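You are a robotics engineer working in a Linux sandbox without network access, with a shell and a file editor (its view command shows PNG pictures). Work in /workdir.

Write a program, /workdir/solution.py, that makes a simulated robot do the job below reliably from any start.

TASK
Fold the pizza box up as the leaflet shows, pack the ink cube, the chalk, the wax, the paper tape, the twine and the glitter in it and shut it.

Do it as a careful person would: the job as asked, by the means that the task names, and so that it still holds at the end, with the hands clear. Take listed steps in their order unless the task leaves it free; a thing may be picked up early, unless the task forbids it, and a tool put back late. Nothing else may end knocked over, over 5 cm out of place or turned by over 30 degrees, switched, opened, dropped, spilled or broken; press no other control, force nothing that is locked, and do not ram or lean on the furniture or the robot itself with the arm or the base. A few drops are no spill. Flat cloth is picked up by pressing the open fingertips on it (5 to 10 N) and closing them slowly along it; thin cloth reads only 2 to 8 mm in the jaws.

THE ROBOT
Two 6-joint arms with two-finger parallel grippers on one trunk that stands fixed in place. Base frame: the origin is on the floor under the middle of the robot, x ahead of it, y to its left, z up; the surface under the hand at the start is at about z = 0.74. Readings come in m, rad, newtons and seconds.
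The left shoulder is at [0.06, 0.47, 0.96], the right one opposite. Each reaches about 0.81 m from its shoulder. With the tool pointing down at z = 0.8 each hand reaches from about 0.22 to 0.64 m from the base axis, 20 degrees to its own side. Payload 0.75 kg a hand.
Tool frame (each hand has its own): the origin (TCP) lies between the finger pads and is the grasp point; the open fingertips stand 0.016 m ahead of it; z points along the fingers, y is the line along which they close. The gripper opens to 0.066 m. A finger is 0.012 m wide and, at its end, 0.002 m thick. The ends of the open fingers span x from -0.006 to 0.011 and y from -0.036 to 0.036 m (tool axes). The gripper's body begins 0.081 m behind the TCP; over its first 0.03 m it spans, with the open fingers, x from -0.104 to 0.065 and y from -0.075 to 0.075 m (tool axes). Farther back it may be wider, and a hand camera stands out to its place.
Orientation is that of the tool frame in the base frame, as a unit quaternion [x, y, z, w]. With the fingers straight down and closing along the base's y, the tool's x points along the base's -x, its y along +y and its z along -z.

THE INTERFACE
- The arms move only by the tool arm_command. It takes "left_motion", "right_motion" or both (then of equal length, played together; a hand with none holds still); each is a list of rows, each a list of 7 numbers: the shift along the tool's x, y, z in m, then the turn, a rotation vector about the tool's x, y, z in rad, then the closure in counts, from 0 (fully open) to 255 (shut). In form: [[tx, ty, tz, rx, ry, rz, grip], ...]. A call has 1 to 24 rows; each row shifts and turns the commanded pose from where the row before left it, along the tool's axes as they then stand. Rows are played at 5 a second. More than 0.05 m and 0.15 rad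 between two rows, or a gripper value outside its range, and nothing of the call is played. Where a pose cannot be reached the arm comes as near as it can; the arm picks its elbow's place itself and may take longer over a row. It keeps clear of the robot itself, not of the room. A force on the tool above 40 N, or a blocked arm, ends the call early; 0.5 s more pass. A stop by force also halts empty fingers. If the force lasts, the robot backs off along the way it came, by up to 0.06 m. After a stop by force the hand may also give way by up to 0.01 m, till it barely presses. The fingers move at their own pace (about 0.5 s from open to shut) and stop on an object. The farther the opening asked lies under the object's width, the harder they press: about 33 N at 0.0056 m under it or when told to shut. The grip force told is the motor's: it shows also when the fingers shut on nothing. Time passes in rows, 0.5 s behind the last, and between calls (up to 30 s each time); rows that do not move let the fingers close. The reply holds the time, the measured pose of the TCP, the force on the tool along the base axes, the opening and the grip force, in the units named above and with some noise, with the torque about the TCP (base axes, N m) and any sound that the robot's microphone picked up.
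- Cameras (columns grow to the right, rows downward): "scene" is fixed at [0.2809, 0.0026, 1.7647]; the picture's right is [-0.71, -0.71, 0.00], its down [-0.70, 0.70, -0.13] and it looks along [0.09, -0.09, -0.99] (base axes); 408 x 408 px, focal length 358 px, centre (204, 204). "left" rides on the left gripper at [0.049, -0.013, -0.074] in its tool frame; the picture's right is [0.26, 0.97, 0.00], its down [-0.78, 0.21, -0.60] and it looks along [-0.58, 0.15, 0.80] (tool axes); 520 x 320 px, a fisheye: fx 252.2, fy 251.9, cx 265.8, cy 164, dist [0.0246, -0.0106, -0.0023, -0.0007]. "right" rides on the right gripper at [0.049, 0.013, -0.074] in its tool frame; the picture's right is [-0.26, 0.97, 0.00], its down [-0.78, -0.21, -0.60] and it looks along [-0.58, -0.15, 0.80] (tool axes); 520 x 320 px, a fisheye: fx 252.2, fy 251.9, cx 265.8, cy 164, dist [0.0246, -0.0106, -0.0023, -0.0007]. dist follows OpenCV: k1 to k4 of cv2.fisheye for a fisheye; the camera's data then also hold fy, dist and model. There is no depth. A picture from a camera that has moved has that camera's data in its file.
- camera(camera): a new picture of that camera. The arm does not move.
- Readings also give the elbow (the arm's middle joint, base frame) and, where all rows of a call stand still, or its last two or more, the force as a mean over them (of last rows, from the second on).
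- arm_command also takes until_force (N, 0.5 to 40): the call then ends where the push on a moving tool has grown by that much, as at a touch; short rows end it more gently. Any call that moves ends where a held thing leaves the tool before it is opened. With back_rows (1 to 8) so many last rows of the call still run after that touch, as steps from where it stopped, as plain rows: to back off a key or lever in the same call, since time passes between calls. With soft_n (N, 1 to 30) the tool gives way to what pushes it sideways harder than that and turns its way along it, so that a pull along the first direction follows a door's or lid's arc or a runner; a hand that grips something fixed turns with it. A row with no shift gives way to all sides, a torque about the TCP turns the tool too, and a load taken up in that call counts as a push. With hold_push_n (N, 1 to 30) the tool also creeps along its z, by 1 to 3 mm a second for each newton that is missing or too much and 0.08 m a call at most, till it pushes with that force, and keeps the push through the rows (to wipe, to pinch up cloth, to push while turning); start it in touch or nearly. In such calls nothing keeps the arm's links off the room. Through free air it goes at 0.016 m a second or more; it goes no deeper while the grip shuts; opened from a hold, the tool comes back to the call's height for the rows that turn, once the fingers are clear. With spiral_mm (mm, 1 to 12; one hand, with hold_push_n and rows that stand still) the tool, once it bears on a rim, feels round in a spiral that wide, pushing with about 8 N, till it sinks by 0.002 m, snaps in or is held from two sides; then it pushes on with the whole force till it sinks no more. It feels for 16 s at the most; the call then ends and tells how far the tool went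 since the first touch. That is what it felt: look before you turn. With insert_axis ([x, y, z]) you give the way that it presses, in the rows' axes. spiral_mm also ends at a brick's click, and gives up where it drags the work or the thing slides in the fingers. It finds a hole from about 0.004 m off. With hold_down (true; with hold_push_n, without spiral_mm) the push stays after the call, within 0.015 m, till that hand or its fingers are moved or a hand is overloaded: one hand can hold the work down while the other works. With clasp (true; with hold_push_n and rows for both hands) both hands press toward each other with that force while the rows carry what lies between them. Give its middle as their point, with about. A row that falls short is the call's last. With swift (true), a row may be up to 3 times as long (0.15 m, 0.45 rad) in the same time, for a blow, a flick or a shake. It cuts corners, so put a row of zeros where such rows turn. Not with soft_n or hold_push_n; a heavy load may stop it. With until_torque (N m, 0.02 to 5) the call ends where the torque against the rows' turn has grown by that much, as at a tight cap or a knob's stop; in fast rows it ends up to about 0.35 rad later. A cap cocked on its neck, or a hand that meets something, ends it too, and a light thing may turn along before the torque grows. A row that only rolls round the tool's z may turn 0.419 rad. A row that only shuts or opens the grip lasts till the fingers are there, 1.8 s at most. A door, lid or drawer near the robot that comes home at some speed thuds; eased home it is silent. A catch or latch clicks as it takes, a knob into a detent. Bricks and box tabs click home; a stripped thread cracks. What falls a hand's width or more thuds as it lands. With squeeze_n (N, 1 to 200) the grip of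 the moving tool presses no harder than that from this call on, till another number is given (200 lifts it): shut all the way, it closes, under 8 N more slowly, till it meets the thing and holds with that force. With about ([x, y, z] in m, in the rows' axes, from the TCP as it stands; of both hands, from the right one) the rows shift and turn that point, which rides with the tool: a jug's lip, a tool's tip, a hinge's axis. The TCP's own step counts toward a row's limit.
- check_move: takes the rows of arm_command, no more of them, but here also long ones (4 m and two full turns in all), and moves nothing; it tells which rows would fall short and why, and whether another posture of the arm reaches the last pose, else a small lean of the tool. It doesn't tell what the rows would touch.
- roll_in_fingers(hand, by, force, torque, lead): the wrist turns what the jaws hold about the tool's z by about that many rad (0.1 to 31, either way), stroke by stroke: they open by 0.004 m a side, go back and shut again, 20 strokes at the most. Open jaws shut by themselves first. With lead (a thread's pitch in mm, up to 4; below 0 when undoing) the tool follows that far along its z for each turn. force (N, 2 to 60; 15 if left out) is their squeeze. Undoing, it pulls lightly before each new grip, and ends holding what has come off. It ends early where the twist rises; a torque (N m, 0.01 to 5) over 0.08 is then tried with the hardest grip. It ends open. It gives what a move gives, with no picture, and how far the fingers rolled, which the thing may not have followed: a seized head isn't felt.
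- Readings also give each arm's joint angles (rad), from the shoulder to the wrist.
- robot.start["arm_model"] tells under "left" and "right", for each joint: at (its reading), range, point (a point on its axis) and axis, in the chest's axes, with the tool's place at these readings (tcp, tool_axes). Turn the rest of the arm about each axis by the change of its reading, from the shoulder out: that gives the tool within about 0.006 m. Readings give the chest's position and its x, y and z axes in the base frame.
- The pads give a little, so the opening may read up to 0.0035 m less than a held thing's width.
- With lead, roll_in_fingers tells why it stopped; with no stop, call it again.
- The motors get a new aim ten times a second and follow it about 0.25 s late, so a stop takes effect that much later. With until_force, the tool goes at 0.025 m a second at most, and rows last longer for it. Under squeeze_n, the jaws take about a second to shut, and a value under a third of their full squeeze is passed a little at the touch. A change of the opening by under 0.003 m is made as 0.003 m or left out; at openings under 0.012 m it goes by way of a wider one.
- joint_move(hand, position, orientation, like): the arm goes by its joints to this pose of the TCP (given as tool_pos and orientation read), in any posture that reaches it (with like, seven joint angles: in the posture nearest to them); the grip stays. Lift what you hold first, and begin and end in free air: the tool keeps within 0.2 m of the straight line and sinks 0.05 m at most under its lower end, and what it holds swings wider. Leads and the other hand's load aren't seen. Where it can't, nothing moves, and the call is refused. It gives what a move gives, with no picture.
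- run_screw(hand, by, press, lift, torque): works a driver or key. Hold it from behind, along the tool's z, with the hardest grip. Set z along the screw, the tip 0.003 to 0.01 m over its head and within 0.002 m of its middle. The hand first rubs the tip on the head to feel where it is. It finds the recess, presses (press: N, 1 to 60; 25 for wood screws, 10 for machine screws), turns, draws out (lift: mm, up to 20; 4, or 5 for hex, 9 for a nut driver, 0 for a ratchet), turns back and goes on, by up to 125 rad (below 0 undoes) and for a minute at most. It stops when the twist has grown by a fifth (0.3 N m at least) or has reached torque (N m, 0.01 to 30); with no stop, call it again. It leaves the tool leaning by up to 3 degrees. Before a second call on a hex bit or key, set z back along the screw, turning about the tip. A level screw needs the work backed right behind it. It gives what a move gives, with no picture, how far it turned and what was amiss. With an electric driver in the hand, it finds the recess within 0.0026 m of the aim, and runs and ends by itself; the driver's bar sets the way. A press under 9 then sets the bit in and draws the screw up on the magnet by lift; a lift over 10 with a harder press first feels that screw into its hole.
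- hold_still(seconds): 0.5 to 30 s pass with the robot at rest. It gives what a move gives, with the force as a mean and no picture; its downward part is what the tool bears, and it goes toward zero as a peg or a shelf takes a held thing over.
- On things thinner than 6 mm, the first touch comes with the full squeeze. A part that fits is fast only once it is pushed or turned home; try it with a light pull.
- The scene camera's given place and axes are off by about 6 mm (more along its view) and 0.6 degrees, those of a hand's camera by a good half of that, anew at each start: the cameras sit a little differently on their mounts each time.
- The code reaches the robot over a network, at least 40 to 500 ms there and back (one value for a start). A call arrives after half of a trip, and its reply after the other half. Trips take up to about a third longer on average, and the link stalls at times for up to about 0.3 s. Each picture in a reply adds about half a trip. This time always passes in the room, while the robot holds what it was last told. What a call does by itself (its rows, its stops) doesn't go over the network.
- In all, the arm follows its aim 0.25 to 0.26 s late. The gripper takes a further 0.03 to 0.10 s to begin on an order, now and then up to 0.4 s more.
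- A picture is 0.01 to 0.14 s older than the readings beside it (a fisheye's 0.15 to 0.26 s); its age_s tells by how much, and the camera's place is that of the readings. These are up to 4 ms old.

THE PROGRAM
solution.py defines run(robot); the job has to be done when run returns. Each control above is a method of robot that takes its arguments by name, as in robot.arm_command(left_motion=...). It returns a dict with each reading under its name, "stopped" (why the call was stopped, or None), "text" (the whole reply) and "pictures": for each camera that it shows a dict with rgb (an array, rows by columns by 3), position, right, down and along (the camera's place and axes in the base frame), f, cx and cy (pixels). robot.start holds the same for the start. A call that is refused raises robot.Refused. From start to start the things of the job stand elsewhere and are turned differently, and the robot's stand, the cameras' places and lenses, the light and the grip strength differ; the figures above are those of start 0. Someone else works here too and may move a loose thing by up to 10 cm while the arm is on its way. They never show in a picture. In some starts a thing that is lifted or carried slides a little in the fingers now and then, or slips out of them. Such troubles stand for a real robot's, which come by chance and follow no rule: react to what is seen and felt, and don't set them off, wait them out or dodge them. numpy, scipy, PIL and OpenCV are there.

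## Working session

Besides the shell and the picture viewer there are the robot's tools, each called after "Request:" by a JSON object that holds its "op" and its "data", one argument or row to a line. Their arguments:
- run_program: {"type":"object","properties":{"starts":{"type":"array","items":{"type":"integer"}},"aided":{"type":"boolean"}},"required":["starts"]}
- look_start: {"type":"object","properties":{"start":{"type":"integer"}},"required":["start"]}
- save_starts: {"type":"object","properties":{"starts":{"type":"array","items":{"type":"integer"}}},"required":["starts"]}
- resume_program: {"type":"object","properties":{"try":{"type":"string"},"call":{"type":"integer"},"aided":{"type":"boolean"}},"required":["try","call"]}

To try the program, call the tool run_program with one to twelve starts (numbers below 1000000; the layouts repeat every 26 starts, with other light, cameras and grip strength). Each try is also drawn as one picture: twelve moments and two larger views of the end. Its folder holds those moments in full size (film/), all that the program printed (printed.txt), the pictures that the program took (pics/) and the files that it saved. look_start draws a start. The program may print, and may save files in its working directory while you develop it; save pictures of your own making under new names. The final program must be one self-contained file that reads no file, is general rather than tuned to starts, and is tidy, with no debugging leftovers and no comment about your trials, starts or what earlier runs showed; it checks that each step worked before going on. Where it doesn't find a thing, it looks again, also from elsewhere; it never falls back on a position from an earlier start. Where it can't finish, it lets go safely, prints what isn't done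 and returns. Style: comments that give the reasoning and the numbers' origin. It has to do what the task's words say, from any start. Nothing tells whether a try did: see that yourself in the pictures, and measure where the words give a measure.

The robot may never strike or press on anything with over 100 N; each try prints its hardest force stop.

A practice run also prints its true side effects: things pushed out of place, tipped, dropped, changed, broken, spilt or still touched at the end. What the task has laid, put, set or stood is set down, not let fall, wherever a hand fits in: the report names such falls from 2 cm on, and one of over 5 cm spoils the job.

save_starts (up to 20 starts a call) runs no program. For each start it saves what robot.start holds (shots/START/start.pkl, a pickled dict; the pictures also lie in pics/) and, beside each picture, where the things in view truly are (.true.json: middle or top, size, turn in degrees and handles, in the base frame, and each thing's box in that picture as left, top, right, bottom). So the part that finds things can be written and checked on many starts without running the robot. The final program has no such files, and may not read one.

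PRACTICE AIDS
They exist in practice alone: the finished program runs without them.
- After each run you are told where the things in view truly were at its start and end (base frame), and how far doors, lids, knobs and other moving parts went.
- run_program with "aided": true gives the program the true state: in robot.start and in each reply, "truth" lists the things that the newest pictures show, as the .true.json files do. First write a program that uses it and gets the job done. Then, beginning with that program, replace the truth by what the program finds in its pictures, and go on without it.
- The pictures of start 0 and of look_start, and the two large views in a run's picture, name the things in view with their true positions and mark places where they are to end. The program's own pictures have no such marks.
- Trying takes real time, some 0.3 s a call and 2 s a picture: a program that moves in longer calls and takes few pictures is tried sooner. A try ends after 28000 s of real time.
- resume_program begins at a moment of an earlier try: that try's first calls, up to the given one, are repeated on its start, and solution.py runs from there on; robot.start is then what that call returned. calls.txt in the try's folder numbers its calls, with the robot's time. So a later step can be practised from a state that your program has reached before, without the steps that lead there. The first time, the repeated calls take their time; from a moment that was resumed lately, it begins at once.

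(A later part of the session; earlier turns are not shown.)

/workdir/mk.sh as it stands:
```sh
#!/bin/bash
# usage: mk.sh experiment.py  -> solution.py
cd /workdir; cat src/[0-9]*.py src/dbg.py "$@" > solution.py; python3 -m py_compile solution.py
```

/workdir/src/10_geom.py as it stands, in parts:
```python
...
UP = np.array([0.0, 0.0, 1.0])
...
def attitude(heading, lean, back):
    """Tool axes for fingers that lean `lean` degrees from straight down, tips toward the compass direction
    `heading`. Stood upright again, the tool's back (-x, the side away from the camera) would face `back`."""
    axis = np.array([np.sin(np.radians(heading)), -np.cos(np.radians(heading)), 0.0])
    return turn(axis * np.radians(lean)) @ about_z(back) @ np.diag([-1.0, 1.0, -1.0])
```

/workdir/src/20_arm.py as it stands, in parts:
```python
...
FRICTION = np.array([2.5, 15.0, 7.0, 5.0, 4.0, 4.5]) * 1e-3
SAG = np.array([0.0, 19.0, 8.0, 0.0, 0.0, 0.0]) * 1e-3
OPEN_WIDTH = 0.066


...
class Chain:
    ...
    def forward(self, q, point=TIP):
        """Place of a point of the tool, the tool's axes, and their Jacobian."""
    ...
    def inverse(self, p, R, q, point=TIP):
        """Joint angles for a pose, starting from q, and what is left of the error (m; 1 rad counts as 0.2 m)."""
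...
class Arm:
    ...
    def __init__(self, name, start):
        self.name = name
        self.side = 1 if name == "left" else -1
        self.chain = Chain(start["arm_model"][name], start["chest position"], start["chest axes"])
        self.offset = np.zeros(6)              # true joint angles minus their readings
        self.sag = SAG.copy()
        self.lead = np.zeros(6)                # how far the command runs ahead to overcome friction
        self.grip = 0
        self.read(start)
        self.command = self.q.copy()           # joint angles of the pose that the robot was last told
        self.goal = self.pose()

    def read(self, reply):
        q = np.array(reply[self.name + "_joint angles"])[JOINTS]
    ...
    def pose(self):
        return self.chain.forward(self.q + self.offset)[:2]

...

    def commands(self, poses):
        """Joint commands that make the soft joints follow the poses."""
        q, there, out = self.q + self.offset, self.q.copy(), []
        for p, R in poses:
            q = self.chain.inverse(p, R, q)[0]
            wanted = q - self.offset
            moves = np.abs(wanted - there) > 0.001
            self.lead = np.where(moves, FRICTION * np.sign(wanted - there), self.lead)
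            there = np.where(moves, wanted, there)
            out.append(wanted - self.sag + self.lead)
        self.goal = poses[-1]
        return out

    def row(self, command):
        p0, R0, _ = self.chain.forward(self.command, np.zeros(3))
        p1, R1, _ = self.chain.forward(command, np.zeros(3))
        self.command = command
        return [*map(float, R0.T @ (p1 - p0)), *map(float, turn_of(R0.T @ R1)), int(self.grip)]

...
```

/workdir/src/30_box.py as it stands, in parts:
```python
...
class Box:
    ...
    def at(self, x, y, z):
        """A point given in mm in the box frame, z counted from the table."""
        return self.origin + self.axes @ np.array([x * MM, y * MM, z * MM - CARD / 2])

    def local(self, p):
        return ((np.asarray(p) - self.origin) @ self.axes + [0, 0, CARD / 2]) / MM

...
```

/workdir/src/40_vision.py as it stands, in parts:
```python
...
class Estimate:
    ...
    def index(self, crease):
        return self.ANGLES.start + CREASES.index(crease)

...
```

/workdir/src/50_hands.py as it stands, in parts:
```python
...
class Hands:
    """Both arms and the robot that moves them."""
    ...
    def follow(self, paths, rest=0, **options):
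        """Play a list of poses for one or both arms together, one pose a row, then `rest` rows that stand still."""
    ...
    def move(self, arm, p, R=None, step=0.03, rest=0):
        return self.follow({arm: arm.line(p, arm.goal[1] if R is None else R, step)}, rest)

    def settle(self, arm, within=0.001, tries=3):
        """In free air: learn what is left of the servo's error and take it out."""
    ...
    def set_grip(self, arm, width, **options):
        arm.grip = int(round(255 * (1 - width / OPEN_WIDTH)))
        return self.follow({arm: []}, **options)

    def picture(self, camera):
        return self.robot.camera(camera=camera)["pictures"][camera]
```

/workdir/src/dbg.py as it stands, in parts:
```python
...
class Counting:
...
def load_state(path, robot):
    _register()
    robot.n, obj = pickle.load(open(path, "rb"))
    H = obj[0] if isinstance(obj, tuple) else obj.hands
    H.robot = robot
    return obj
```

Request:
{"op": "run_program", "data": {
  "starts": [0],
  "aided": true
}}

```text
start 0: the program ran to its end; ended at 181 s after 88 calls; force stops 0; side effects: kit box is still touched; picture: runs/010_start0/film.png
truly, at the start (base frame, m): pizza box middle [0.36, -0.014, 0.741], turned -94.0 degrees; ink cube middle [0.562, 0.249, 0.757], turned 103.0 degrees; pizza box inside top [0.361, -0.014, 0.743], turned -94.0 degrees; chalk middle [0.491, 0.226, 0.757], turned 108.0 degrees; wax middle [0.42, 0.203, 0.757], turned 113.0 degrees; paper tape middle [0.436, -0.245, 0.757], turned 116.0 degrees; twine middle [0.372, -0.283, 0.757], turned 121.0 degrees; glitter middle [0.307, -0.321, 0.757], turned 126.0 degrees; pizza box right side middle [0.353, -0.12, 0.741], turned to 0.0 degrees (shut 90.0, open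 0.0); pizza box right back ear middle [0.441, -0.125, 0.741], turned to 0.0 degrees (shut 90.0, open 0.0); second narrow board middle [0.372, -0.283, 0.744], turned 121.0 degrees; pizza box right front ear middle [0.263, -0.114, 0.741], turned to 0.0 degrees (shut 90.0, open 0.0); pizza box right lid wing middle [0.528, -0.121, 0.741], turned to 0.0 degrees (shut 90.0, open 0.0); pizza box back wall middle [0.448, -0.02, 0.741], turned to -0.0 degrees (shut 90.0, open 0.0); pizza box left side middle [0.366, 0.092, 0.741], turned to 0.0 degrees (shut 90.0, open 0.0); pizza box left front ear middle [0.277, 0.097, 0.741], turned to 0.0 degrees (shut 90.0, open 0.0)
truly, at the end (base frame, m): pizza box middle [0.363, -0.011, 0.741], turned -94.0 degrees; ink cube middle [0.562, 0.249, 0.757], turned 103.0 degrees; pizza box inside top [0.364, -0.011, 0.743], turned -94.0 degrees; chalk middle [0.491, 0.226, 0.757], turned 108.0 degrees; wax middle [0.42, 0.203, 0.757], turned 113.0 degrees; paper tape middle [0.436, -0.245, 0.757], turned 116.0 degrees; twine middle [0.372, -0.283, 0.757], turned 121.0 degrees; glitter middle [0.307, -0.321, 0.757], turned 126.0 degrees; pizza box left side middle [0.369, 0.095, 0.742], turned to 0.0 degrees (shut 90.0, open 0.0); pizza box right side middle [0.356, -0.117, 0.741], turned to 0.0 degrees (shut 90.0, open 0.0); pizza box right back ear middle [0.444, -0.122, 0.742], turned to 0.0 degrees (shut 90.0, open 0.0); pizza box left front ear middle [0.28, 0.101, 0.742], turned to -0.0 degrees (shut 90.0, open 0.0); pizza box back wall middle [0.451, -0.017, 0.741], turned to 0.0 degrees (shut 90.0, open 0.0); pizza box left back ear middle [0.457, 0.089, 0.742], turned to 0.0 degrees (shut 90.0, open 0.0); pizza box right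 front ear middle [0.266, -0.111, 0.742], turned to 0.0 degrees (shut 90.0, open 0.0); pizza box front wall middle [0.274, -0.005, 0.742], turned to 0.0 degrees (shut 90.0, open 0.0)
truly, parts that move: pizza box right side turns from 90 (shut) to 0 (open) degrees: 0 at the start, 0 to 0 on the way, 0 at the end; pizza box right back ear turns from 90 (shut) to 0 (open) degrees: 0 at the start, 0 to 0 on the way, 0 at the end; pizza box right front ear turns from 90 (shut) to 0 (open) degrees: 0 at the start, 0 to 0 on the way, 0 at the end; pizza box right lid wing turns from 90 (shut) to 0 (open) degrees: 0 at the start, 0 to 0 on the way, 0 at the end; pizza box back wall turns from 90 (shut) to 0 (open) degrees: -0 at the start, -0 to -0 on the way, 0 at the end; pizza box left side turns from 90 (shut) to 0 (open) degrees: 0 at the start, 0 to 0 on the way, 0 at the end; pizza box left front ear turns from 90 (shut) to 0 (open) degrees: 0 at the start, 0 to 0 on the way, -0 at the end; pizza box front wall turns from 90 (shut) to 0 (open) degrees: -0 at the start, -0 to -0 on the way, 0 at the end
1.0 [355.3 -16.7 742.5] -3.738611761609845
checkpoint cal call 47
hold [  3.4 -45.1   4.1] [-4.6 -6.8  9.1]
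checkpoint ready call 59
down [  0.5 135.1   1.8] [-8.1  7.7 10.3] 0.0 (0.361, -0.012, 0.741, -4.0, 0)
edge [  1.9 133.7   1.5] [-10.1  14.1  15.4] 0.0 (0.361, -0.012, 0.741, -4.0, 0)
4 [ -0.5 129.4   1.8] [-6.   5.4  4.3] -0.0 (0.361, -0.012, 0.741, -4.0, 0)
8 [  0.1 126.4   7.3] [ 1.2 -0.4 -6.8] -0.0 (0.361, -0.012, 0.741, -4.0, 0)
14 [  1.  124.8  11.8] [ 1.9 -1.8 -7.5] -0.0 (0.362, -0.012, 0.741, -4.0, 0)
20 [  0.7 123.   14. ] [-0.1 -0.4 -6.9] -0.0 (0.362, -0.012, 0.741, -4.0, 0)
30 [  0.5 118.7  19.3] [ 0.4  0.  -7.1] 0.0 (0.362, -0.012, 0.741, -4.0, 0)
45 [  0.1 111.9  24.8] [ 0.7  0.5 -7.9] 0.0 (0.362, -0.012, 0.741, -4.0, 0)
60 [ -0.9 104.   25.6] [-5.2  4.7  3.9] 0.0 (0.362, -0.012, 0.741, -4.0, 0)
60 [  0.1 105.9  24.9] [ 0.4  0.9 -7.5] 0.0 (0.362, -0.012, 0.741, -4.0, 0)
back [ -1.3 117.    7. ] [ 1.2 -0.4  3.9] 0.0 (0.362, -0.012, 0.741, -4.0, 0)
5 s [ -1.3 117.    7. ] [ 1.2 -0.4  3.9] 0.0 (0.362, -0.011, 0.741, -4.0, 0)
90 [-0.1 90.4 28.1] [-5.6  6.2  2.1] 0.0 (0.362, -0.011, 0.741, -4.0, 0)
back [ -0.5 117.8   7.6] [ 2.3 -1.4  4. ] 0.0 (0.362, -0.011, 0.741, -4.0, 0)
5 s [ -0.5 117.8   7.6] [ 2.3 -1.4  4. ] 0.0 (0.362, -0.011, 0.741, -4.0, 0)
110 [-1.7 82.6 29. ] [-6.   6.4  3.6] 0.0 (0.362, -0.011, 0.741, -4.0, 0)
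back [ -1.1 114.8  14.5] [-3.3  2.1  3.6] 0.0 (0.362, -0.011, 0.741, -4.0, 0)
5 s [ -1.1 114.8  14.5] [-3.3  2.1  3.6] 0.0 (0.362, -0.011, 0.741, -4.0, 0)
130 [-0.4 72.8 25.4] [-2.7  3.7  4.6] 0.0 (0.362, -0.011, 0.741, -4.0, 0)
back [ -1.9 106.   23.9] [ 1.8 -1.3  4.9] 0.0 (0.362, -0.011, 0.741, -4.0, 0)
5 s [ -1.9 106.   23.9] [ 1.8 -1.3  4.9] 0.0 (0.362, -0.011, 0.741, -4.0, 0)
150 [-1.2 63.3 18.8] [-5.6  6.1  4. ] 0.0 (0.362, -0.011, 0.741, -4.0, 0)
back [-1.3 96.2 29.5] [ 8.1 -7.7 -7.8] 0.0 (0.362, -0.011, 0.741, -4.0, 0)
5 s [-1.3 96.2 29.5] [ 8.1 -7.7 -7.8] 0.0 (0.362, -0.011, 0.741, -4.0, 0)
30 s [-1.3 96.2 29.5] [ 8.1 -7.7 -7.8] 0.0 (0.363, -0.011, 0.741, -4.0, 0)
```

View /workdir/runs/010_start0/film.png

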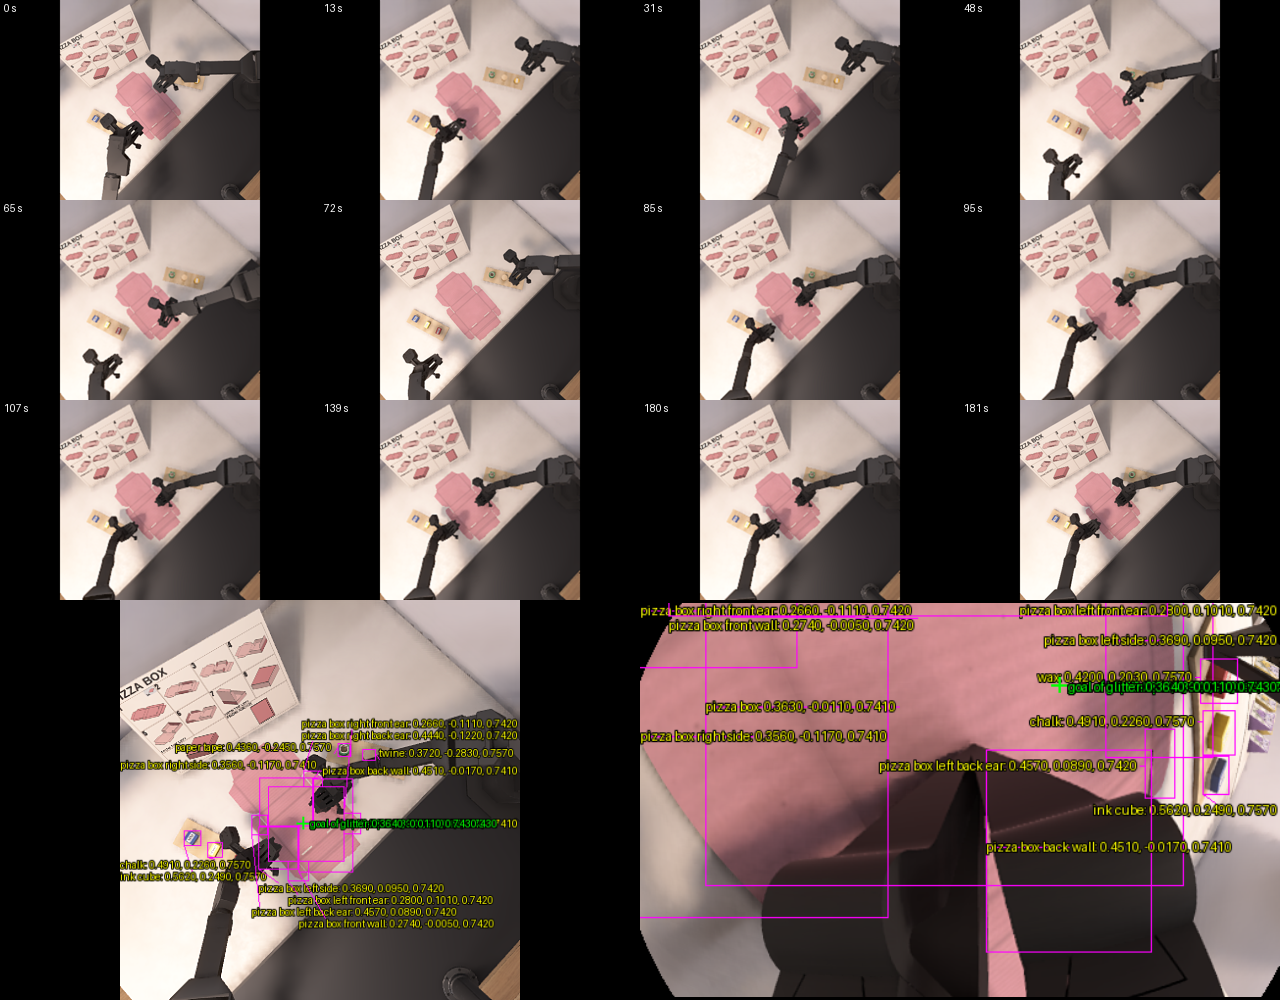

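```bash
cd /workdir && ls runs/010_start0 runs/010_start0/pics runs/010_start0/film; cat mont.py; tail -45 runs/010_start0/calls.txt | cut -c1-200
```

```text
runs/010_start0:
cal.pkl
calls.txt
film
film.png
pics
printed.txt
ready.pkl
solution.py

runs/010_start0/film:
00_0s.png
01_13s.png
02_31s.png
03_48s.png
04_65s.png
05_72s.png
06_85s.png
07_95s.png
08_107s.png
09_139s.png
10_180s.png
11_181s.png

runs/010_start0/pics:
000_left.json
000_left.png
000_right.json
000_right.png
000_scene.json
000_scene.png
008_left.json
008_left.png
014_left.json
014_left.png
020_left.json
020_left.png
027_left.json
027_left.png
033_right.json
033_right.png
040_right.json
040_right.png
047_right.json
047_right.png
054_right.json
054_right.png
057_scene.json
057_scene.png
082_left.json
082_left.png
083_right.json
083_right.png
107_left.json
107_left.png
108_right.json
108_right.png
109_scene.json
109_scene.png
import sys,cv2,numpy as np
# usage: mont.py out scale cols rot files...
out,sc,cols,rot=sys.argv[1],float(sys.argv[2]),int(sys.argv[3]),int(sys.argv[4])
ims=[]
for f in sys.argv[5:]:
    im=cv2.imread(f)
    if rot and ('left' in f or 'right' in f): im=im[::-1,::-1]
    im=cv2.resize(im,None,fx=sc,fy=sc,interpolation=cv2.INTER_CUBIC if sc>1 else cv2.INTER_AREA)
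    cv2.putText(im,f.split('/')[-1][:-4],(3,14),0,0.5,(0,0,255),1)
    ims.append(im)
H=max(i.shape[0] for i in ims);W=max(i.shape[1] for i in ims)
ims=[np.pad(i,((0,H-i.shape[0]),(0,W-i.shape[1]),(0,0))) for i in ims]
while len(ims)%cols: ims.append(ims[0]*0)
cv2.imwrite(out,np.vstack([np.hstack(ims[i:i+cols]) for i in range(0,len(ims),cols)]))
44 68.7 s arm_command
45 68.9 s camera
46 71.9 s arm_command
47 72.1 s camera
48 73.6 s arm_command
49 74.8 s arm_command
50 77.7 s arm_command
51 78.6 s arm_command
52 79.5 s arm_command
53 80.5 s arm_command
54 81.8 s arm_command
55 84.7 s arm_command
56 85.6 s arm_command
57 86.5 s arm_command
58 87.4 s arm_command
59 88.7 s arm_command
60 90.0 s arm_command
61 91.0 s arm_command
62 91.9 s arm_command
63 93.0 s arm_command
64 94.2 s arm_command
65 95.3 s arm_command
66 96.6 s arm_command
67 97.9 s arm_command
68 98.0 s camera
69 98.3 s camera
70 100.1 s arm_command
71 101.8 s arm_command
72 107.4 s hold_still
73 109.8 s arm_command
74 112.2 s arm_command
75 117.8 s hold_still
76 120.1 s arm_command
77 122.6 s arm_command
78 128.3 s hold_still
79 130.6 s arm_command
80 133.0 s arm_command
81 138.7 s hold_still
82 141.0 s arm_command
83 143.3 s arm_command
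84 148.9 s hold_still
85 179.6 s hold_still
86 179.8 s camera
87 180.1 s camera
88 180.3 s camera
```

```bash
cd /workdir && ls v | head -80; python3 mont.py v/m.png 1.3 2 1 runs/010_start0/pics/082_left.png runs/010_start0/pics/083_right.png runs/010_start0/pics/008_left.png runs/010_start0/pics/014_left.png
```

```text
all.png
blank.png
m.png
m2.png
s0.png
s1.png
```

View /workdir/v/m.png

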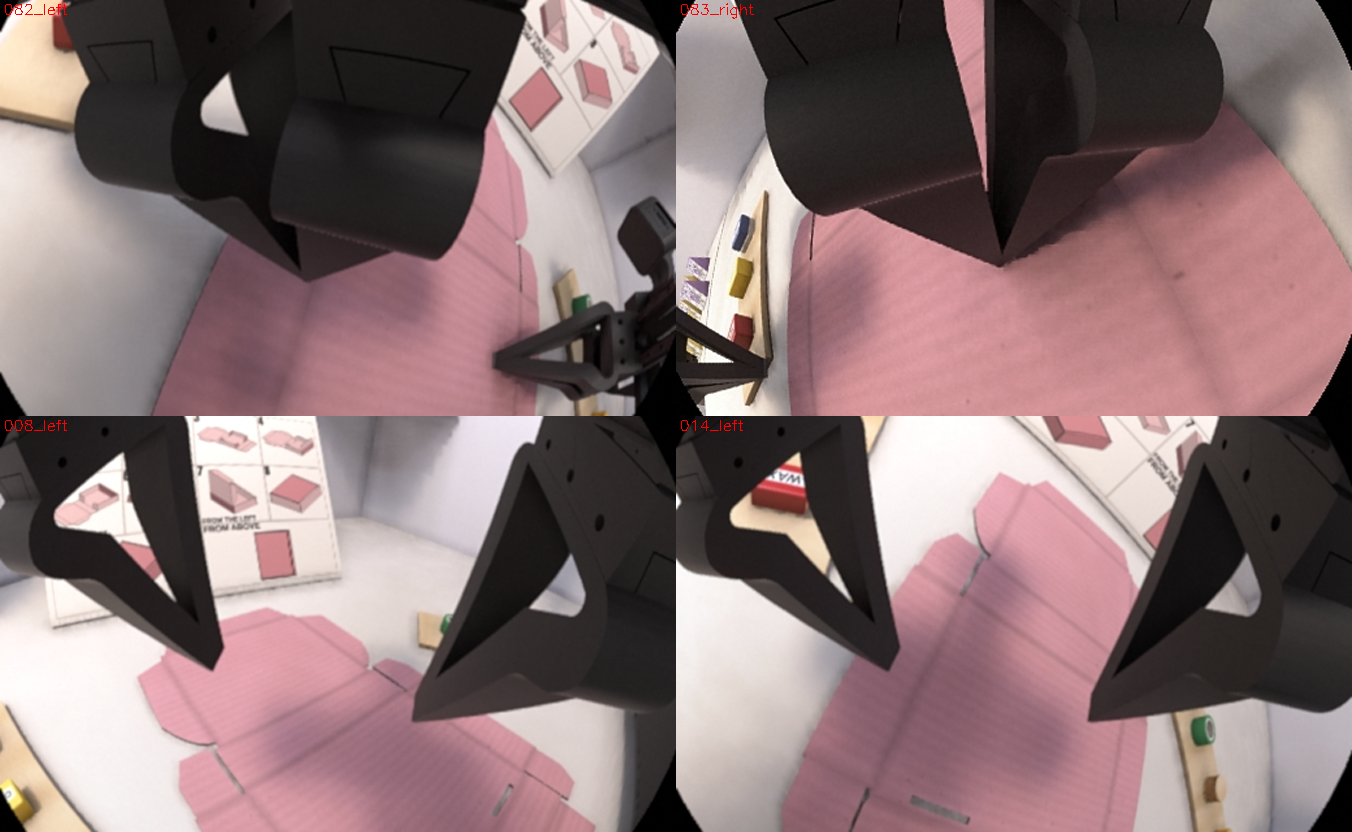

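```bash
cd /workdir && cat > ex/e3.py <<'E'
def run(robot):
    robot = Counting(robot)
    H, E = load_state("/workdir/runs/010_start0/ready.pkl", robot); L, R = H.left, H.right
    box = E.box()
    lean = 30
    A = attitude(box.yaw - 90, lean, box.yaw)
    out = A[:, 1] * np.sign(A[:, 1] @ box.axes[:, 1])
    def tip(): 
        p, R_ = L.pose(); return box.local(p + R_[:, 1] * np.sign(R_[:, 1] @ box.axes[:, 1]) * L.opening / 2)
    def st(tag): print(tag, tip(), L.force, robot.truth.get("side+"), robot.truth.get("box"))
    def go(p, step=0.004, **k): H.move(L, p - out * 0.033, A, step=step, **k)
    H.move(L, box.at(0, 135, 30)); H.set_grip(L, 0.066)
    go(box.at(0, 134, 8), 0.02); H.settle(L); st("above")
    for z in (5, 3, 2, 1, 0, -1):
        go(box.at(0, 134, z)); st(z)
    go(box.at(0, 134, 2.5)); st("up")
    for y in (131, 129, 127, 125, 123):
        go(box.at(0, y, 2.0)); st(y)
    H.picture("left"); H.picture("right")
    def P(th, r, off): 
        t = np.radians(th); return box.at(0, 86.5 + r * np.cos(t) + off * np.sin(t), 1.5 + r * np.sin(t) - off * np.cos(t))
    for th, r in ((3, 36), (6, 36), (10, 36), (14, 36), (20, 36), (30, 35), (45, 33)):
        go(P(th, r, 0)); st(th)
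    H.picture("left"); H.picture("right")
E
./mk.sh ex/e3.py
```

```text
(no output)
```

Request:
{"op": "resume_program", "data": {
  "try": "010_start0",
  "call": 59,
  "aided": true
}}

```text
start 0: the program ran to its end; ended at 114 s after 28 calls; force stops 0; side effects: kit box is still touched; picture: runs/011_start0/film.png
truly, at the start (base frame, m): pizza box middle [0.36, -0.014, 0.741], turned -94.0 degrees; ink cube middle [0.562, 0.249, 0.757], turned 103.0 degrees; pizza box inside top [0.361, -0.014, 0.743], turned -94.0 degrees; chalk middle [0.491, 0.226, 0.757], turned 108.0 degrees; wax middle [0.42, 0.203, 0.757], turned 113.0 degrees; paper tape middle [0.436, -0.245, 0.757], turned 116.0 degrees; twine middle [0.372, -0.283, 0.757], turned 121.0 degrees; glitter middle [0.307, -0.321, 0.757], turned 126.0 degrees; pizza box right side middle [0.353, -0.12, 0.741], turned to 0.0 degrees (shut 90.0, open 0.0); pizza box right back ear middle [0.441, -0.125, 0.741], turned to 0.0 degrees (shut 90.0, open 0.0); second narrow board middle [0.372, -0.283, 0.744], turned 121.0 degrees; pizza box right front ear middle [0.263, -0.114, 0.741], turned to 0.0 degrees (shut 90.0, open 0.0); pizza box right lid wing middle [0.528, -0.121, 0.741], turned to 0.0 degrees (shut 90.0, open 0.0); pizza box back wall middle [0.448, -0.02, 0.741], turned to -0.0 degrees (shut 90.0, open 0.0); pizza box left side middle [0.366, 0.092, 0.741], turned to 0.0 degrees (shut 90.0, open 0.0); pizza box left front ear middle [0.277, 0.097, 0.741], turned to 0.0 degrees (shut 90.0, open 0.0)
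truly, at the end (base frame, m): pizza box middle [0.364, -0.012, 0.741], turned -94.0 degrees; ink cube middle [0.562, 0.249, 0.757], turned 103.0 degrees; pizza box inside top [0.366, -0.012, 0.743], turned -94.0 degrees; chalk middle [0.491, 0.226, 0.757], turned 108.0 degrees; wax middle [0.42, 0.203, 0.757], turned 113.0 degrees; paper tape middle [0.436, -0.245, 0.757], turned 116.0 degrees; twine middle [0.372, -0.283, 0.757], turned 121.0 degrees; glitter middle [0.307, -0.321, 0.757], turned 126.0 degrees; pizza box right side middle [0.356, -0.118, 0.741], turned to 0.0 degrees (shut 90.0, open 0.0); pizza box left side middle [0.372, 0.094, 0.742], turned to 0.9 degrees (shut 90.0, open 0.0); pizza box right back ear middle [0.444, -0.125, 0.741], turned to 0.0 degrees (shut 90.0, open 0.0); pizza box back wall middle [0.453, -0.019, 0.741], turned to 0.0 degrees (shut 90.0, open 0.0); pizza box left back ear middle [0.46, 0.086, 0.742], turned to 0.0 degrees (shut 90.0, open 0.0); pizza box left front ear middle [0.283, 0.1, 0.742], turned to -0.0 degrees (shut 90.0, open 0.0); pizza box right front ear middle [0.266, -0.111, 0.742], turned to 0.0 degrees (shut 90.0, open 0.0); pizza box front wall middle [0.276, -0.005, 0.741], turned to 0.0 degrees (shut 90.0, open 0.0)
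truly, parts that move: pizza box right side turns from 90 (shut) to 0 (open) degrees: 0 at the start, 0 to 0 on the way, 0 at the end; pizza box right back ear turns from 90 (shut) to 0 (open) degrees: 0 at the start, 0 to 0 on the way, 0 at the end; pizza box right front ear turns from 90 (shut) to 0 (open) degrees: 0 at the start, 0 to 0 on the way, 0 at the end; pizza box right lid wing turns from 90 (shut) to 0 (open) degrees: 0 at the start, 0 to 0 on the way, 0 at the end; pizza box back wall turns from 90 (shut) to 0 (open) degrees: -0 at the start, -0 to -0 on the way, 0 at the end; pizza box left side turns from 90 (shut) to 0 (open) degrees: 0 at the start, 0 to 1.2 on the way, 0.9 at the end; pizza box left front ear turns from 90 (shut) to 0 (open) degrees: 0 at the start, 0 to 0 on the way, -0 at the end; pizza box front wall turns from 90 (shut) to 0 (open) degrees: -0 at the start, -0 to -0 on the way, 0 at the end
above [  0.3 134.5   7.4] [-6.9  5.5  3.2] 0.0 (0.362, -0.012, 0.741, -4.0, 0)
5 [  1.5 134.    4.3] [-5.2  5.5  4.4] 0.0 (0.362, -0.012, 0.741, -4.0, 0)
3 [  1.7 133.7   2.6] [ 0.9 -0.6  2.5] 0.0 (0.362, -0.012, 0.741, -4.0, 0)
2 [  1.  133.9   2.1] [ 0.1 -1.6  4. ] 0.0 (0.362, -0.012, 0.741, -4.0, 0)
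1 [  0.9 133.9   2.1] [-3.1  2.9  7.3] 0.0 (0.362, -0.012, 0.741, -4.0, 0)
0 [  1.  133.8   2.1] [ 0.4  1.9 11. ] 0.0 (0.362, -0.012, 0.741, -4.0, 0)
-1 [  1.1 133.7   2.1] [-2.8  3.1 13.6] 0.0 (0.362, -0.011, 0.741, -4.0, 0)
up [ -0.1 134.8   2.1] [ 4.1 -3.4 -6.5] 0.0 (0.362, -0.011, 0.741, -4.0, 0)
131 [  1.8 131.1   2. ] [-5.6  6.6  7.3] 0.0 (0.362, -0.011, 0.741, -4.0, 0)
129 [  2.5 130.1   2.1] [-8.3  8.4  7.9] 0.0 (0.362, -0.011, 0.741, -4.0, 0)
127 [  3.1 128.7   2. ] [-8.3  9.9 10.9] -0.0 (0.362, -0.011, 0.741, -4.0, 0)
125 [  3.5 128.8   1.9] [-8.8 10.7  9.8] 0.1 (0.362, -0.012, 0.741, -4.0, 0)
123 [  4.6 128.1   2. ] [-7.7 11.5 10. ] 0.1 (0.363, -0.012, 0.741, -4.0, 0)
3 [  6.3 128.    2.7] [-2.2  5.  -4.6] 0.9 (0.364, -0.012, 0.741, -4.0, 0)
6 [  5.8 128.    3. ] [10.7 -3.8 -7.6] 1.2 (0.364, -0.012, 0.741, -4.0, 0)
10 [  0.1 122.    6.4] [ 7.3 -5.8 -7.5] 0.9 (0.364, -0.012, 0.741, -4.0, 0)
14 [  0.1 121.2   9.1] [ 0.  -0.6 -7.6] 0.9 (0.364, -0.012, 0.741, -4.0, 0)
20 [  0.6 120.8  12.1] [ 7.3 -7.5 -7.6] 0.9 (0.364, -0.012, 0.741, -4.0, 0)
30 [  2.3 117.2  18. ] [ 0.2 -0.7 -6.8] 0.9 (0.364, -0.012, 0.741, -4.0, 0)
45 [  1.6 110.3  24.4] [ 0.2 -0.6 -8.7] 0.9 (0.364, -0.012, 0.741, -4.0, 0)
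```

```bash
cd /workdir && cat >> src/dbg.py <<'E'

LOG = []
_take = Hands.take
def _logged(self, reply):
    r = _take(self, reply)
    LOG.append({n: (a.command.copy(), a.q.copy(), np.r_[reply[n + "_wrist_force"], reply[n + "_torque"]], a.chain.forward(a.q, np.zeros(3))[2]) for n, a in self.arms.items()})
    return r
Hands.take = _logged
def save_log(): pickle.dump(LOG, open("log.pkl", "wb"))

E
cat > ex/e3.py <<'E'
def run(robot):
    robot = Counting(robot)
    H, E = load_state("/workdir/runs/010_start0/ready.pkl", robot); L, R = H.left, H.right
    box = E.box()
    def tip(): 
        p, R_ = L.pose(); return box.local(p + R_[:, 1] * np.sign(R_[:, 1] @ box.axes[:, 1]) * L.opening / 2)
    def st(tag): print(tag, tip(), L.force, robot.truth.get("side+"), robot.truth.get("box")[:2])
    def go(p, step=0.004, **k): H.move(L, p - out * 0.033, A, step=step, **k)
    H.move(L, box.at(0, 135, 30)); H.set_grip(L, 0.066)
    for lean, deep in ((15, 118), (50, 118)):
        A = attitude(box.yaw - 90, lean, box.yaw)
        out = A[:, 1] * np.sign(A[:, 1] @ box.axes[:, 1])
        go(box.at(0, 134, 15), 0.02); go(box.at(0, 134, 6), 0.02); H.settle(L); st("above")
        for z in (3, 1, 0):
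            go(box.at(0, 134, z)); st(z)
        z0 = tip()[2]
        for y in (130, 126, 122, deep):
            go(box.at(0, y, z0)); st(y)
        for dz in (1, 2, 3, 4, 5, 7, 10, 14):
            go(box.at(0, deep, z0 + dz)); st(dz)
        H.picture("right")
        go(box.at(0, 134, 20))
    save_log()
E
./mk.sh ex/e3.py
```

```text
(no output)
```

Request:
{"op": "resume_program", "data": {
  "try": "010_start0",
  "call": 59,
  "aided": true
}}

```text
start 0: the program ran to its end; ended at 138 s after 45 calls; force stops 0; side effects: kit box is still touched; picture: runs/012_start0/film.png
truly, at the start (base frame, m): pizza box middle [0.36, -0.014, 0.741], turned -94.0 degrees; ink cube middle [0.562, 0.249, 0.757], turned 103.0 degrees; pizza box inside top [0.361, -0.014, 0.743], turned -94.0 degrees; chalk middle [0.491, 0.226, 0.757], turned 108.0 degrees; wax middle [0.42, 0.203, 0.757], turned 113.0 degrees; paper tape middle [0.436, -0.245, 0.757], turned 116.0 degrees; twine middle [0.372, -0.283, 0.757], turned 121.0 degrees; glitter middle [0.307, -0.321, 0.757], turned 126.0 degrees; pizza box right side middle [0.353, -0.12, 0.741], turned to 0.0 degrees (shut 90.0, open 0.0); pizza box right back ear middle [0.441, -0.125, 0.741], turned to 0.0 degrees (shut 90.0, open 0.0); second narrow board middle [0.372, -0.283, 0.744], turned 121.0 degrees; pizza box right front ear middle [0.263, -0.114, 0.741], turned to 0.0 degrees (shut 90.0, open 0.0); pizza box right lid wing middle [0.528, -0.121, 0.741], turned to 0.0 degrees (shut 90.0, open 0.0); pizza box back wall middle [0.448, -0.02, 0.741], turned to -0.0 degrees (shut 90.0, open 0.0); pizza box left side middle [0.366, 0.092, 0.741], turned to 0.0 degrees (shut 90.0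, open 0.0); pizza box left front ear middle [0.277, 0.097, 0.741], turned to 0.0 degrees (shut 90.0, open 0.0)
truly, at the end (base frame, m): pizza box middle [0.366, -0.015, 0.741], turned -95.0 degrees; ink cube middle [0.562, 0.249, 0.757], turned 103.0 degrees; pizza box inside top [0.368, -0.015, 0.743], turned -95.0 degrees; chalk middle [0.491, 0.226, 0.757], turned 108.0 degrees; wax middle [0.42, 0.203, 0.757], turned 113.0 degrees; paper tape middle [0.436, -0.245, 0.757], turned 116.0 degrees; twine middle [0.372, -0.283, 0.757], turned 121.0 degrees; glitter middle [0.307, -0.321, 0.757], turned 126.0 degrees; pizza box right side middle [0.357, -0.121, 0.742], turned to 0.1 degrees (shut 90.0, open 0.0); pizza box left side middle [0.375, 0.091, 0.742], turned to 0.5 degrees (shut 90.0, open 0.0); pizza box right back ear middle [0.445, -0.128, 0.742], turned to 0.0 degrees (shut 90.0, open 0.0); pizza box back wall middle [0.454, -0.023, 0.741], turned to 0.0 degrees (shut 90.0, open 0.0); pizza box left front ear middle [0.285, 0.098, 0.742], turned to 0.0 degrees (shut 90.0, open 0.0); pizza box left back ear middle [0.463, 0.083, 0.742], turned to 0.0 degrees (shut 90.0, open 0.0); pizza box front wall middle [0.278, -0.008, 0.742], turned to 0.0 degrees (shut 90.0, open 0.0); pizza box right front ear middle [0.268, -0.113, 0.742], turned to 0.0 degrees (shut 90.0, open 0.0)
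truly, parts that move: pizza box right side turns from 90 (shut) to 0 (open) degrees: 0 at the start, 0 to 0.1 on the way, 0.1 at the end; pizza box right back ear turns from 90 (shut) to 0 (open) degrees: 0 at the start, 0 to 0 on the way, 0 at the end; pizza box right front ear turns from 90 (shut) to 0 (open) degrees: 0 at the start, 0 to 0 on the way, 0 at the end; pizza box right lid wing turns from 90 (shut) to 0 (open) degrees: 0 at the start, 0 to 0 on the way, 0 at the end; pizza box back wall turns from 90 (shut) to 0 (open) degrees: -0 at the start, -0 to -0 on the way, 0 at the end; pizza box left side turns from 90 (shut) to 0 (open) degrees: 0 at the start, 0 to 4.3 on the way, 0.5 at the end; pizza box left front ear turns from 90 (shut) to 0 (open) degrees: 0 at the start, 0 to 0 on the way, 0 at the end; pizza box left back ear turns from 90 (shut) to 0 (open) degrees: 0 at the start, 0 to 0 on the way, 0 at the end
above [ -0.1 134.4   6.2] [ 1.  -0.1 -7.3] 0.0 (0.362, -0.012)
3 [ -0.9 133.3   3.3] [ 0.8 -1.   3.2] 0.0 (0.362, -0.012)
1 [ -0.8 134.    1.4] [ 0.7 -0.9  6.7] 0.0 (0.362, -0.012)
0 [ -0.3 133.9   1.3] [-5.8  6.1  8. ] 0.0 (0.362, -0.011)
130 [ -0.1 129.5   1.4] [-7.   6.8  2.5] 0.0 (0.362, -0.011)
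126 [  0.5 128.5   1.5] [-8.4 11.3  4.9] 0.0 (0.362, -0.011)
122 [  1.3 128.    1.4] [-9.3 12.   5.7] 0.0 (0.362, -0.012)
118 [  3.2 126.7   1.3] [-10.6  17.2  12.9] 0.0 (0.364, -0.013)
1 [  4.  125.9   1.4] [-5.8 10.3  8.5] -0.0 (0.364, -0.014)
2 [  4.4 125.7   1.6] [ 3.9  0.7 -6.1] 0.1 (0.364, -0.014)
3 [  4.6 125.6   1.8] [ 2.4  1.4 -6.1] 0.5 (0.364, -0.014)
4 [  5.1 125.7   2.2] [ 4.2  0.5 -9.5] 1.1 (0.365, -0.014)
5 [  5.  125.5   3.6] [ 1.4  3.2 -8.8] 3.0 (0.365, -0.014)
7 [  5.  125.5   4.4] [ 9.2 -6.2 -8.9] 4.3 (0.365, -0.014)
10 [ -3.7 118.3  10.9] [ 3.4 -2.6 -6.4] 0.7 (0.365, -0.014)
14 [ -0.1 118.6  15.8] [ 0.8 -2.5 -7.3] 0.7 (0.365, -0.014)
above [ -0.3 133.6   6.4] [-6.3  4.1  4.4] 0.7 (0.365, -0.014)
3 [ -0.7 133.6   2.7] [0.1 0.5 5.3] 0.7 (0.365, -0.014)
1 [ -0.5 133.5   2.7] [-0.4  2.9  9. ] 0.7 (0.365, -0.014)
0 [ -0.4 133.5   2.7] [-3.2  5.2 14.5] 0.7 (0.365, -0.014)
130 [ -0.7 129.1   3.4] [ 1.   0.4 -6.6] 0.7 (0.365, -0.014)
126 [  0.8 127.1   3. ] [-5.5  6.2  6.1] 0.7 (0.365, -0.014)
122 [  4.5 126.8   2.7] [-6.5  9.2  7.8] 0.7 (0.365, -0.014)
118 [  7.7 125.8   2.8] [-6.9 10.9  9. ] 0.5 (0.366, -0.015)
1 [  7.3 125.6   3.1] [ 3.4  2.8 -7.1] 0.5 (0.366, -0.015)
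2 [  6.5 125.7   4. ] [ 8.1 -1.2 -8.7] 0.5 (0.366, -0.015)
3 [  6.  125.3   5.9] [ 1.2  2.9 -9.2] 2.2 (0.366, -0.015)
4 [  6.1 125.2   6.2] [ 2.5  3.8 -8.3] 2.5 (0.366, -0.015)
5 [  6.8 124.7   7.1] [ 4.9  3.4 -9.5] 4.0 (0.366, -0.015)
7 [ -2.6 116.3  10.8] [ 4.3 -3.8 -8. ] 0.5 (0.366, -0.015)
10 [  0.  117.4  14. ] [-1.1 -0.6 -7.1] 0.5 (0.366, -0.015)
14 [ -0.1 118.2  17.7] [ 7.5 -5.  -9.6] 0.5 (0.366, -0.015)
```

```bash
cd /workdir && cat > an5.py <<'E'
import pickle,numpy as np,sys
np.set_printoptions(precision=3,suppress=True,linewidth=200)
L=pickle.load(open('runs/012_start0/log.pkl','rb'))
X=[];T=[]
for e in L:
    c,q,w,J=e['left']; X.append(q-c); T.append(J.T@w)
X=np.array(X);T=np.array(T)
for i in range(6):
    A=np.c_[X[:,i],np.ones(len(X))]; s,*_=np.linalg.lstsq(A,T[:,i],rcond=None)
    print(i,s,np.std(A@s-T[:,i]),X[:,i].min(),X[:,i].max())
for x,t in zip(X,T): print(np.round(x*1000).astype(int),t)
E
python3 an5.py
```

```text
0 [67.265 -0.118] 0.623498234883266 -0.024713542272559952 0.006689681053832719
1 [138.018  -1.734] 1.1591379161027466 -0.002317966143992045 0.04201515968487668
2 [224.479  -1.731] 0.9400678436986705 -0.0029168481337213947 0.02317681527655191
3 [19.043 -0.167] 0.34589911144614355 -0.015005127740158386 0.015076121346360827
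4 [109.641   0.178] 1.3062620233853448 -0.010444414876970343 0.01028645857947974
5 [0.777 0.013] 0.06897405908846294 -0.022499508014518887 0.015698856859045485
[  0  27   9  15  -3 -22] [-0.508  1.601 -1.775  0.322 -1.471  0.047]
[ -2  27   9  13  -1 -21] [ 0.237 -0.068  0.796 -0.128  0.239  0.01 ]
[-1  6 16  0 -7  3] [ 0.223  0.405  3.108 -0.061  1.638  0.087]
[-1  2 14 -4 -4  5] [ 0.017 -1.438 -0.407 -0.094  0.297 -0.109]
[ -2   4  20   5 -10  -6] [ 0.601  0.187  2.94  -0.006  1.609  0.043]
[-2 34 14  0 -2  3] [-0.439  3.122  1.295 -0.157 -0.258  0.044]
[ -2   2   4   4   2 -11] [ 0.092 -1.676 -1.196  0.038 -0.192 -0.069]
[0 1 5 1 1 3] [ 0.001 -3.069 -1.749  0.196 -0.009  0.077]
[ 1  0 18  2  3 11] [ 0.265 -1.945  1.589 -0.083  1.63   0.075]
[ 0  4 16  2 -8  2] [0.491 0.419 2.935 0.031 1.553 0.073]
[-6  2 18  0 -2  4] [-0.395  0.194  4.103 -0.323  2.31   0.104]
[-12   1  22  -5   1  11] [-0.231  0.065  4.37  -0.288  2.584  0.083]
[-19   0  23 -11  10  12] [-1.387 -2.207  4.698 -0.804  3.488  0.104]
[-19   3  21 -10   7   9] [-0.911 -1.588  2.657 -0.57   2.2   -0.031]
[-19  36  20  -9   6   1] [-1.637  2.861  1.009 -0.669 -0.129 -0.081]
[-19  38  19 -10   2  -2] [-1.283  3.285  1.731 -0.495  0.336 -0.023]
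[-19  39  20 -12  -1   2] [-1.782  4.183  1.462 -0.579 -0.382 -0.016]
[-19  39  16 -11  -2  -2] [-1.607  4.387  2.589 -0.667  0.117 -0.003]
[-19  42   2 -12   2   1] [-1.691  2.188 -2.012 -0.273 -2.078  0.025]
[ 0 33  6  2  1  1] [-0.536  2.147 -0.175 -0.294 -0.919 -0.087]
[ 3 31 19  3 -7  0] [ 0.462  2.937  0.772 -0.095 -0.474 -0.076]
[ 1 36 -1  3  4  1] [-0.181  0.585 -3.467  0.076 -2.115 -0.081]
[ 3  3  1 -6 -7  6] [-0.015 -1.908 -1.15   0.279  0.155 -0.032]
[  1   5  11 -13   4   9] [ 0.985 -0.422  1.996 -0.629  1.193 -0.045]
[-2 33  0  1  0 -2] [-0.561  1.869 -1.581  0.371 -0.989 -0.043]
[ -1  31   4   6  -6 -10] [-1.023  2.474 -1.076  0.385 -1.748  0.066]
[-1  2 13 -3 -5  4] [ 0.996 -0.591  1.954 -0.473  1.113  0.053]
[-1  4  0 -9  3  7] [-0.067 -2.228 -0.981  0.176  0.511 -0.028]
[-1 -1  2 -9  3 12] [-0.836 -3.48  -1.032  0.238  0.388  0.057]
[-4 -2  3 -6  7 16] [-0.541 -5.16  -0.721  0.156  1.117  0.108]
[-1 32 13 -2  5  4] [-0.414  2.895  1.266 -0.283 -0.601  0.064]
[ -6   2  20   6   4 -11] [ 0.382 -1.149  1.879 -0.656  1.146 -0.049]
[-15   1  20  12   0 -13] [-0.333 -1.464  2.463 -0.663  1.173  0.072]
[-25   1  19   9   1 -13] [-0.736 -1.754  2.706 -0.753  1.142  0.076]
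[-22  33  10 -15  -1   9] [-1.91   3.22   1.344 -0.578 -1.402 -0.07 ]
[-22  31   6  -2  -9  -7] [-2.582  2.72  -0.761 -0.002 -2.278 -0.111]
[-21  29  17  -6  -9   4] [-1.499  4.427  2.463 -0.649 -1.588  0.071]
[-21  32  15 -15  -9   9] [-1.786  3.993  2.122 -0.819 -1.316 -0.105]
[-20  33  14 -12 -10   6] [-2.629  4.19   1.601 -0.597 -1.787 -0.021]
[ 4 28  7  4 -9  0] [-0.694  2.674 -0.31   0.156 -1.437  0.067]
[ 4 30 15  4 -6 -1] [ 0.504  3.408  1.929 -0.43  -0.505  0.088]
[ 2 30  1  1 -4  3] [-1.51   2.896 -1.13   0.396 -1.941  0.102]
[ 7 32 -3 -1 -7 11] [-0.797  2.385 -0.964  0.363 -1.592  0.094]
```

```bash
cd /workdir && cat > an5.py <<'E'
import pickle,numpy as np,sys
np.set_printoptions(precision=3,suppress=True,linewidth=200)
L=pickle.load(open('runs/012_start0/log.pkl','rb'))
print(L[5]['left'][1],L[30]['left'][1])
for name,W in (('full',1),('w.3',0.3),('w3',3),('w10',10),('pos',None)):
  for damp in (0,0.01,0.03,0.1):
    A=[];b=[]
    for e in L:
        c,q,w,J=e['left']; x=q-c
        if W is None: Jw=J[:3]
        else: Jw=J*np.array([1,1,1,1/W,1/W,1/W])[:,None]
        M=np.linalg.solve(Jw@Jw.T+damp**2*np.eye(len(Jw)),Jw)[:3]
        A.append(np.c_[M*x,M[:,1:3]]); b.append(w[:3])
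    A=np.vstack(A);b=np.concatenate(b)
    s,*_=np.linalg.lstsq(A,b,rcond=None); print(name,damp,s,np.std(A@s-b))
E
python3 an5.py
```

```text
[0.822 0.652 1.654 0.269 0.667 0.555] [ 0.6    0.647  1.959  1.529  0.702 -0.798]
full 0 [ 79.258 162.008 120.254  -7.206  42.606  -4.054  -2.558  -0.92 ] 2.165725834859045
full 0.01 [ 79.347 162.404 120.775  -7.142  42.87   -4.121  -2.564  -0.925] 2.1643071742623152
full 0.03 [ 80.065 165.536 124.926  -6.613  44.986  -4.656  -2.615  -0.959] 2.1538235425187113
full 0.1 [ 88.485 198.18  170.102   0.14   68.671 -10.604  -3.143  -1.333] 2.1057357065907483
w.3 0 [ 79.258 162.008 120.254  -7.206  42.606  -4.054  -2.558  -0.92 ] 2.1657258348590465
w.3 0.01 [ 79.343 162.396 120.748  -7.145  42.836  -4.111  -2.564  -0.924] 2.164406444522183
w.3 0.03 [ 80.028 165.469 124.692  -6.643  44.674  -4.567  -2.614  -0.957] 2.1546237458388395
w.3 0.1 [ 88.223 197.75  168.326  -0.63   64.881  -9.412  -3.139  -1.319] 2.109038872662343
w3 0 [ 79.258 162.008 120.254  -7.206  42.606  -4.054  -2.558  -0.92 ] 2.165725834859046
w3 0.01 [ 79.384 162.473 121.012  -7.12   43.172  -4.203  -2.565  -0.927] 2.1634398884252484
w3 0.03 [ 80.376 166.109 126.898  -6.291  47.792  -5.462  -2.621  -0.974] 2.1471438652996495
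w3 0.1 [ 89.949 200.881 182.176   7.521 107.469 -19.454  -3.17   -1.42 ] 2.0864615021921926
w10 0 [ 79.258 162.008 120.254  -7.206  42.606  -4.054  -2.558  -0.92 ] 2.165725834859045
w10 0.01 [ 79.779 163.23  123.564  -6.76   46.71   -5.191  -2.573  -0.946] 2.15419622082476
w10 0.03 [ 82.803 170.909 142.834   1.178  86.907 -14.968  -2.672  -1.087] 2.09634543291618
w10 0.1 [ 79.501 201.214 221.53   69.286 308.258 -29.407  -3.152  -1.625] 2.097909872190998
pos 0 [   64.972   177.738   199.562    91.352   176.448 21774.885    -2.62     -1.298] 2.3667184274362234
pos 0.01 [   65.01    178.002   199.969    91.52    176.768 21866.936    -2.625    -1.302] 2.3665840116338104
pos 0.03 [   65.31    180.107   203.216    92.86    179.32  22622.266    -2.664    -1.334] 2.3656625763282446
pos 0.1 [   68.397   202.98    239.833   107.288   207.727 33240.142    -3.096    -1.7  ] 2.3719529562291735
```

```bash
cd /workdir && python3 - <<'E'
s=open('src/20_arm.py').read()
s=s.replace('''OPEN_WIDTH = 0.066
''','''STIFFNESS = np.array([80.0, 160.0, 120.0, 35.0, 40.0, 20.0])   # N m/rad, from pushes on the table
OPEN_WIDTH = 0.066
''')
a=s.index('    def commands(self, poses):'); b=s.index('    def row(self')
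s=s[:a]+'''    def commands(self, poses):
        """Joint commands that make the soft joints follow the poses. A pose may name a force (N) to push with."""
        q, out = self.q + self.offset, []
        there = self.wanted if len(poses[0]) > 2 else self.q
        for p, R, *push in poses:
            q = self.chain.inverse(p, R, q)[0]
            self.wanted = q - self.offset
            moves = np.abs(self.wanted - there) > 0.001
            self.lead = np.where(moves, FRICTION * np.sign(self.wanted - there), self.lead)
            there = np.where(moves, self.wanted, there)
            load = self.chain.forward(q)[2][:3].T @ push[0] / STIFFNESS if push else 0.0
            out.append(self.wanted - self.sag + self.lead + load)
        self.goal = poses[-1][:2]
        return out

'''+s[b:]
s=s.replace('''        self.goal = self.pose()

''','''        self.wanted = self.q.copy()
        self.goal = self.pose()

''',1)
open('src/20_arm.py','w').write(s)
E
cat > ex/e3.py <<'E'
def run(robot):
    robot = Counting(robot)
    H, E = load_state("/workdir/runs/010_start0/ready.pkl", robot); L, R = H.left, H.right
    for a in (L, R): a.wanted = a.q.copy()
    box = E.box()
    def tip(): 
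        p, R_ = L.pose(); return box.local(p + R_[:, 1] * np.sign(R_[:, 1] @ box.axes[:, 1]) * L.opening / 2)
    def st(tag): print(tag, tip(), L.force, robot.truth.get("side+"), robot.truth.get("box")[:2])
    def go(p, step=0.004, **k): H.move(L, p - out * 0.033, A, step=step, **k)
    H.follow({R: [(R.pose()[0], R.goal[1], -UP * f) for f in (8, 12, 15)]}); print(box.local(R.pose()[0]), R.force)
    H.move(L, box.at(0, 135, 30)); H.set_grip(L, 0.066)
    def P(th, r, off): 
        t = np.radians(th); return box.at(0, 86.5 + r * np.cos(t) + off * np.sin(t), z0 + r * np.sin(t) - off * np.cos(t))
    def F(th, n): 
        t = np.radians(th); return box.axes @ [0, -np.cos(t), -np.sin(t)] * n
    for lean, N in ((25, 8),):
        A = attitude(box.yaw - 90, lean, box.yaw)
        out = A[:, 1] * np.sign(A[:, 1] @ box.axes[:, 1])
        go(box.at(0, 134, 15), 0.02); go(box.at(0, 134, 6), 0.02); H.settle(L); st("above")
        for z in (3, 1, 0):
            go(box.at(0, 134, z)); st(z)
        z0 = tip()[2]
        go(box.at(0, 128.5, z0)); st("edge")
        for n in (2, 4, 6, N):
            H.follow({L: [(P(0, 42, 0) - out * 0.033, A, F(0, n))]}); st(n)
        r = tip()[1] - 86.5
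        for th in (2, 4, 6, 8, 10, 13, 16, 20, 25, 30, 40, 50):
            H.follow({L: [(P(th, r, 0) - out * 0.033, A, F(th, N))]}); st(th)
        H.picture("right"); H.picture("left")
        go(box.at(0, 134, 40)); st("off")
    save_log()
E
./mk.sh ex/e3.py
```

```text
(no output)
```

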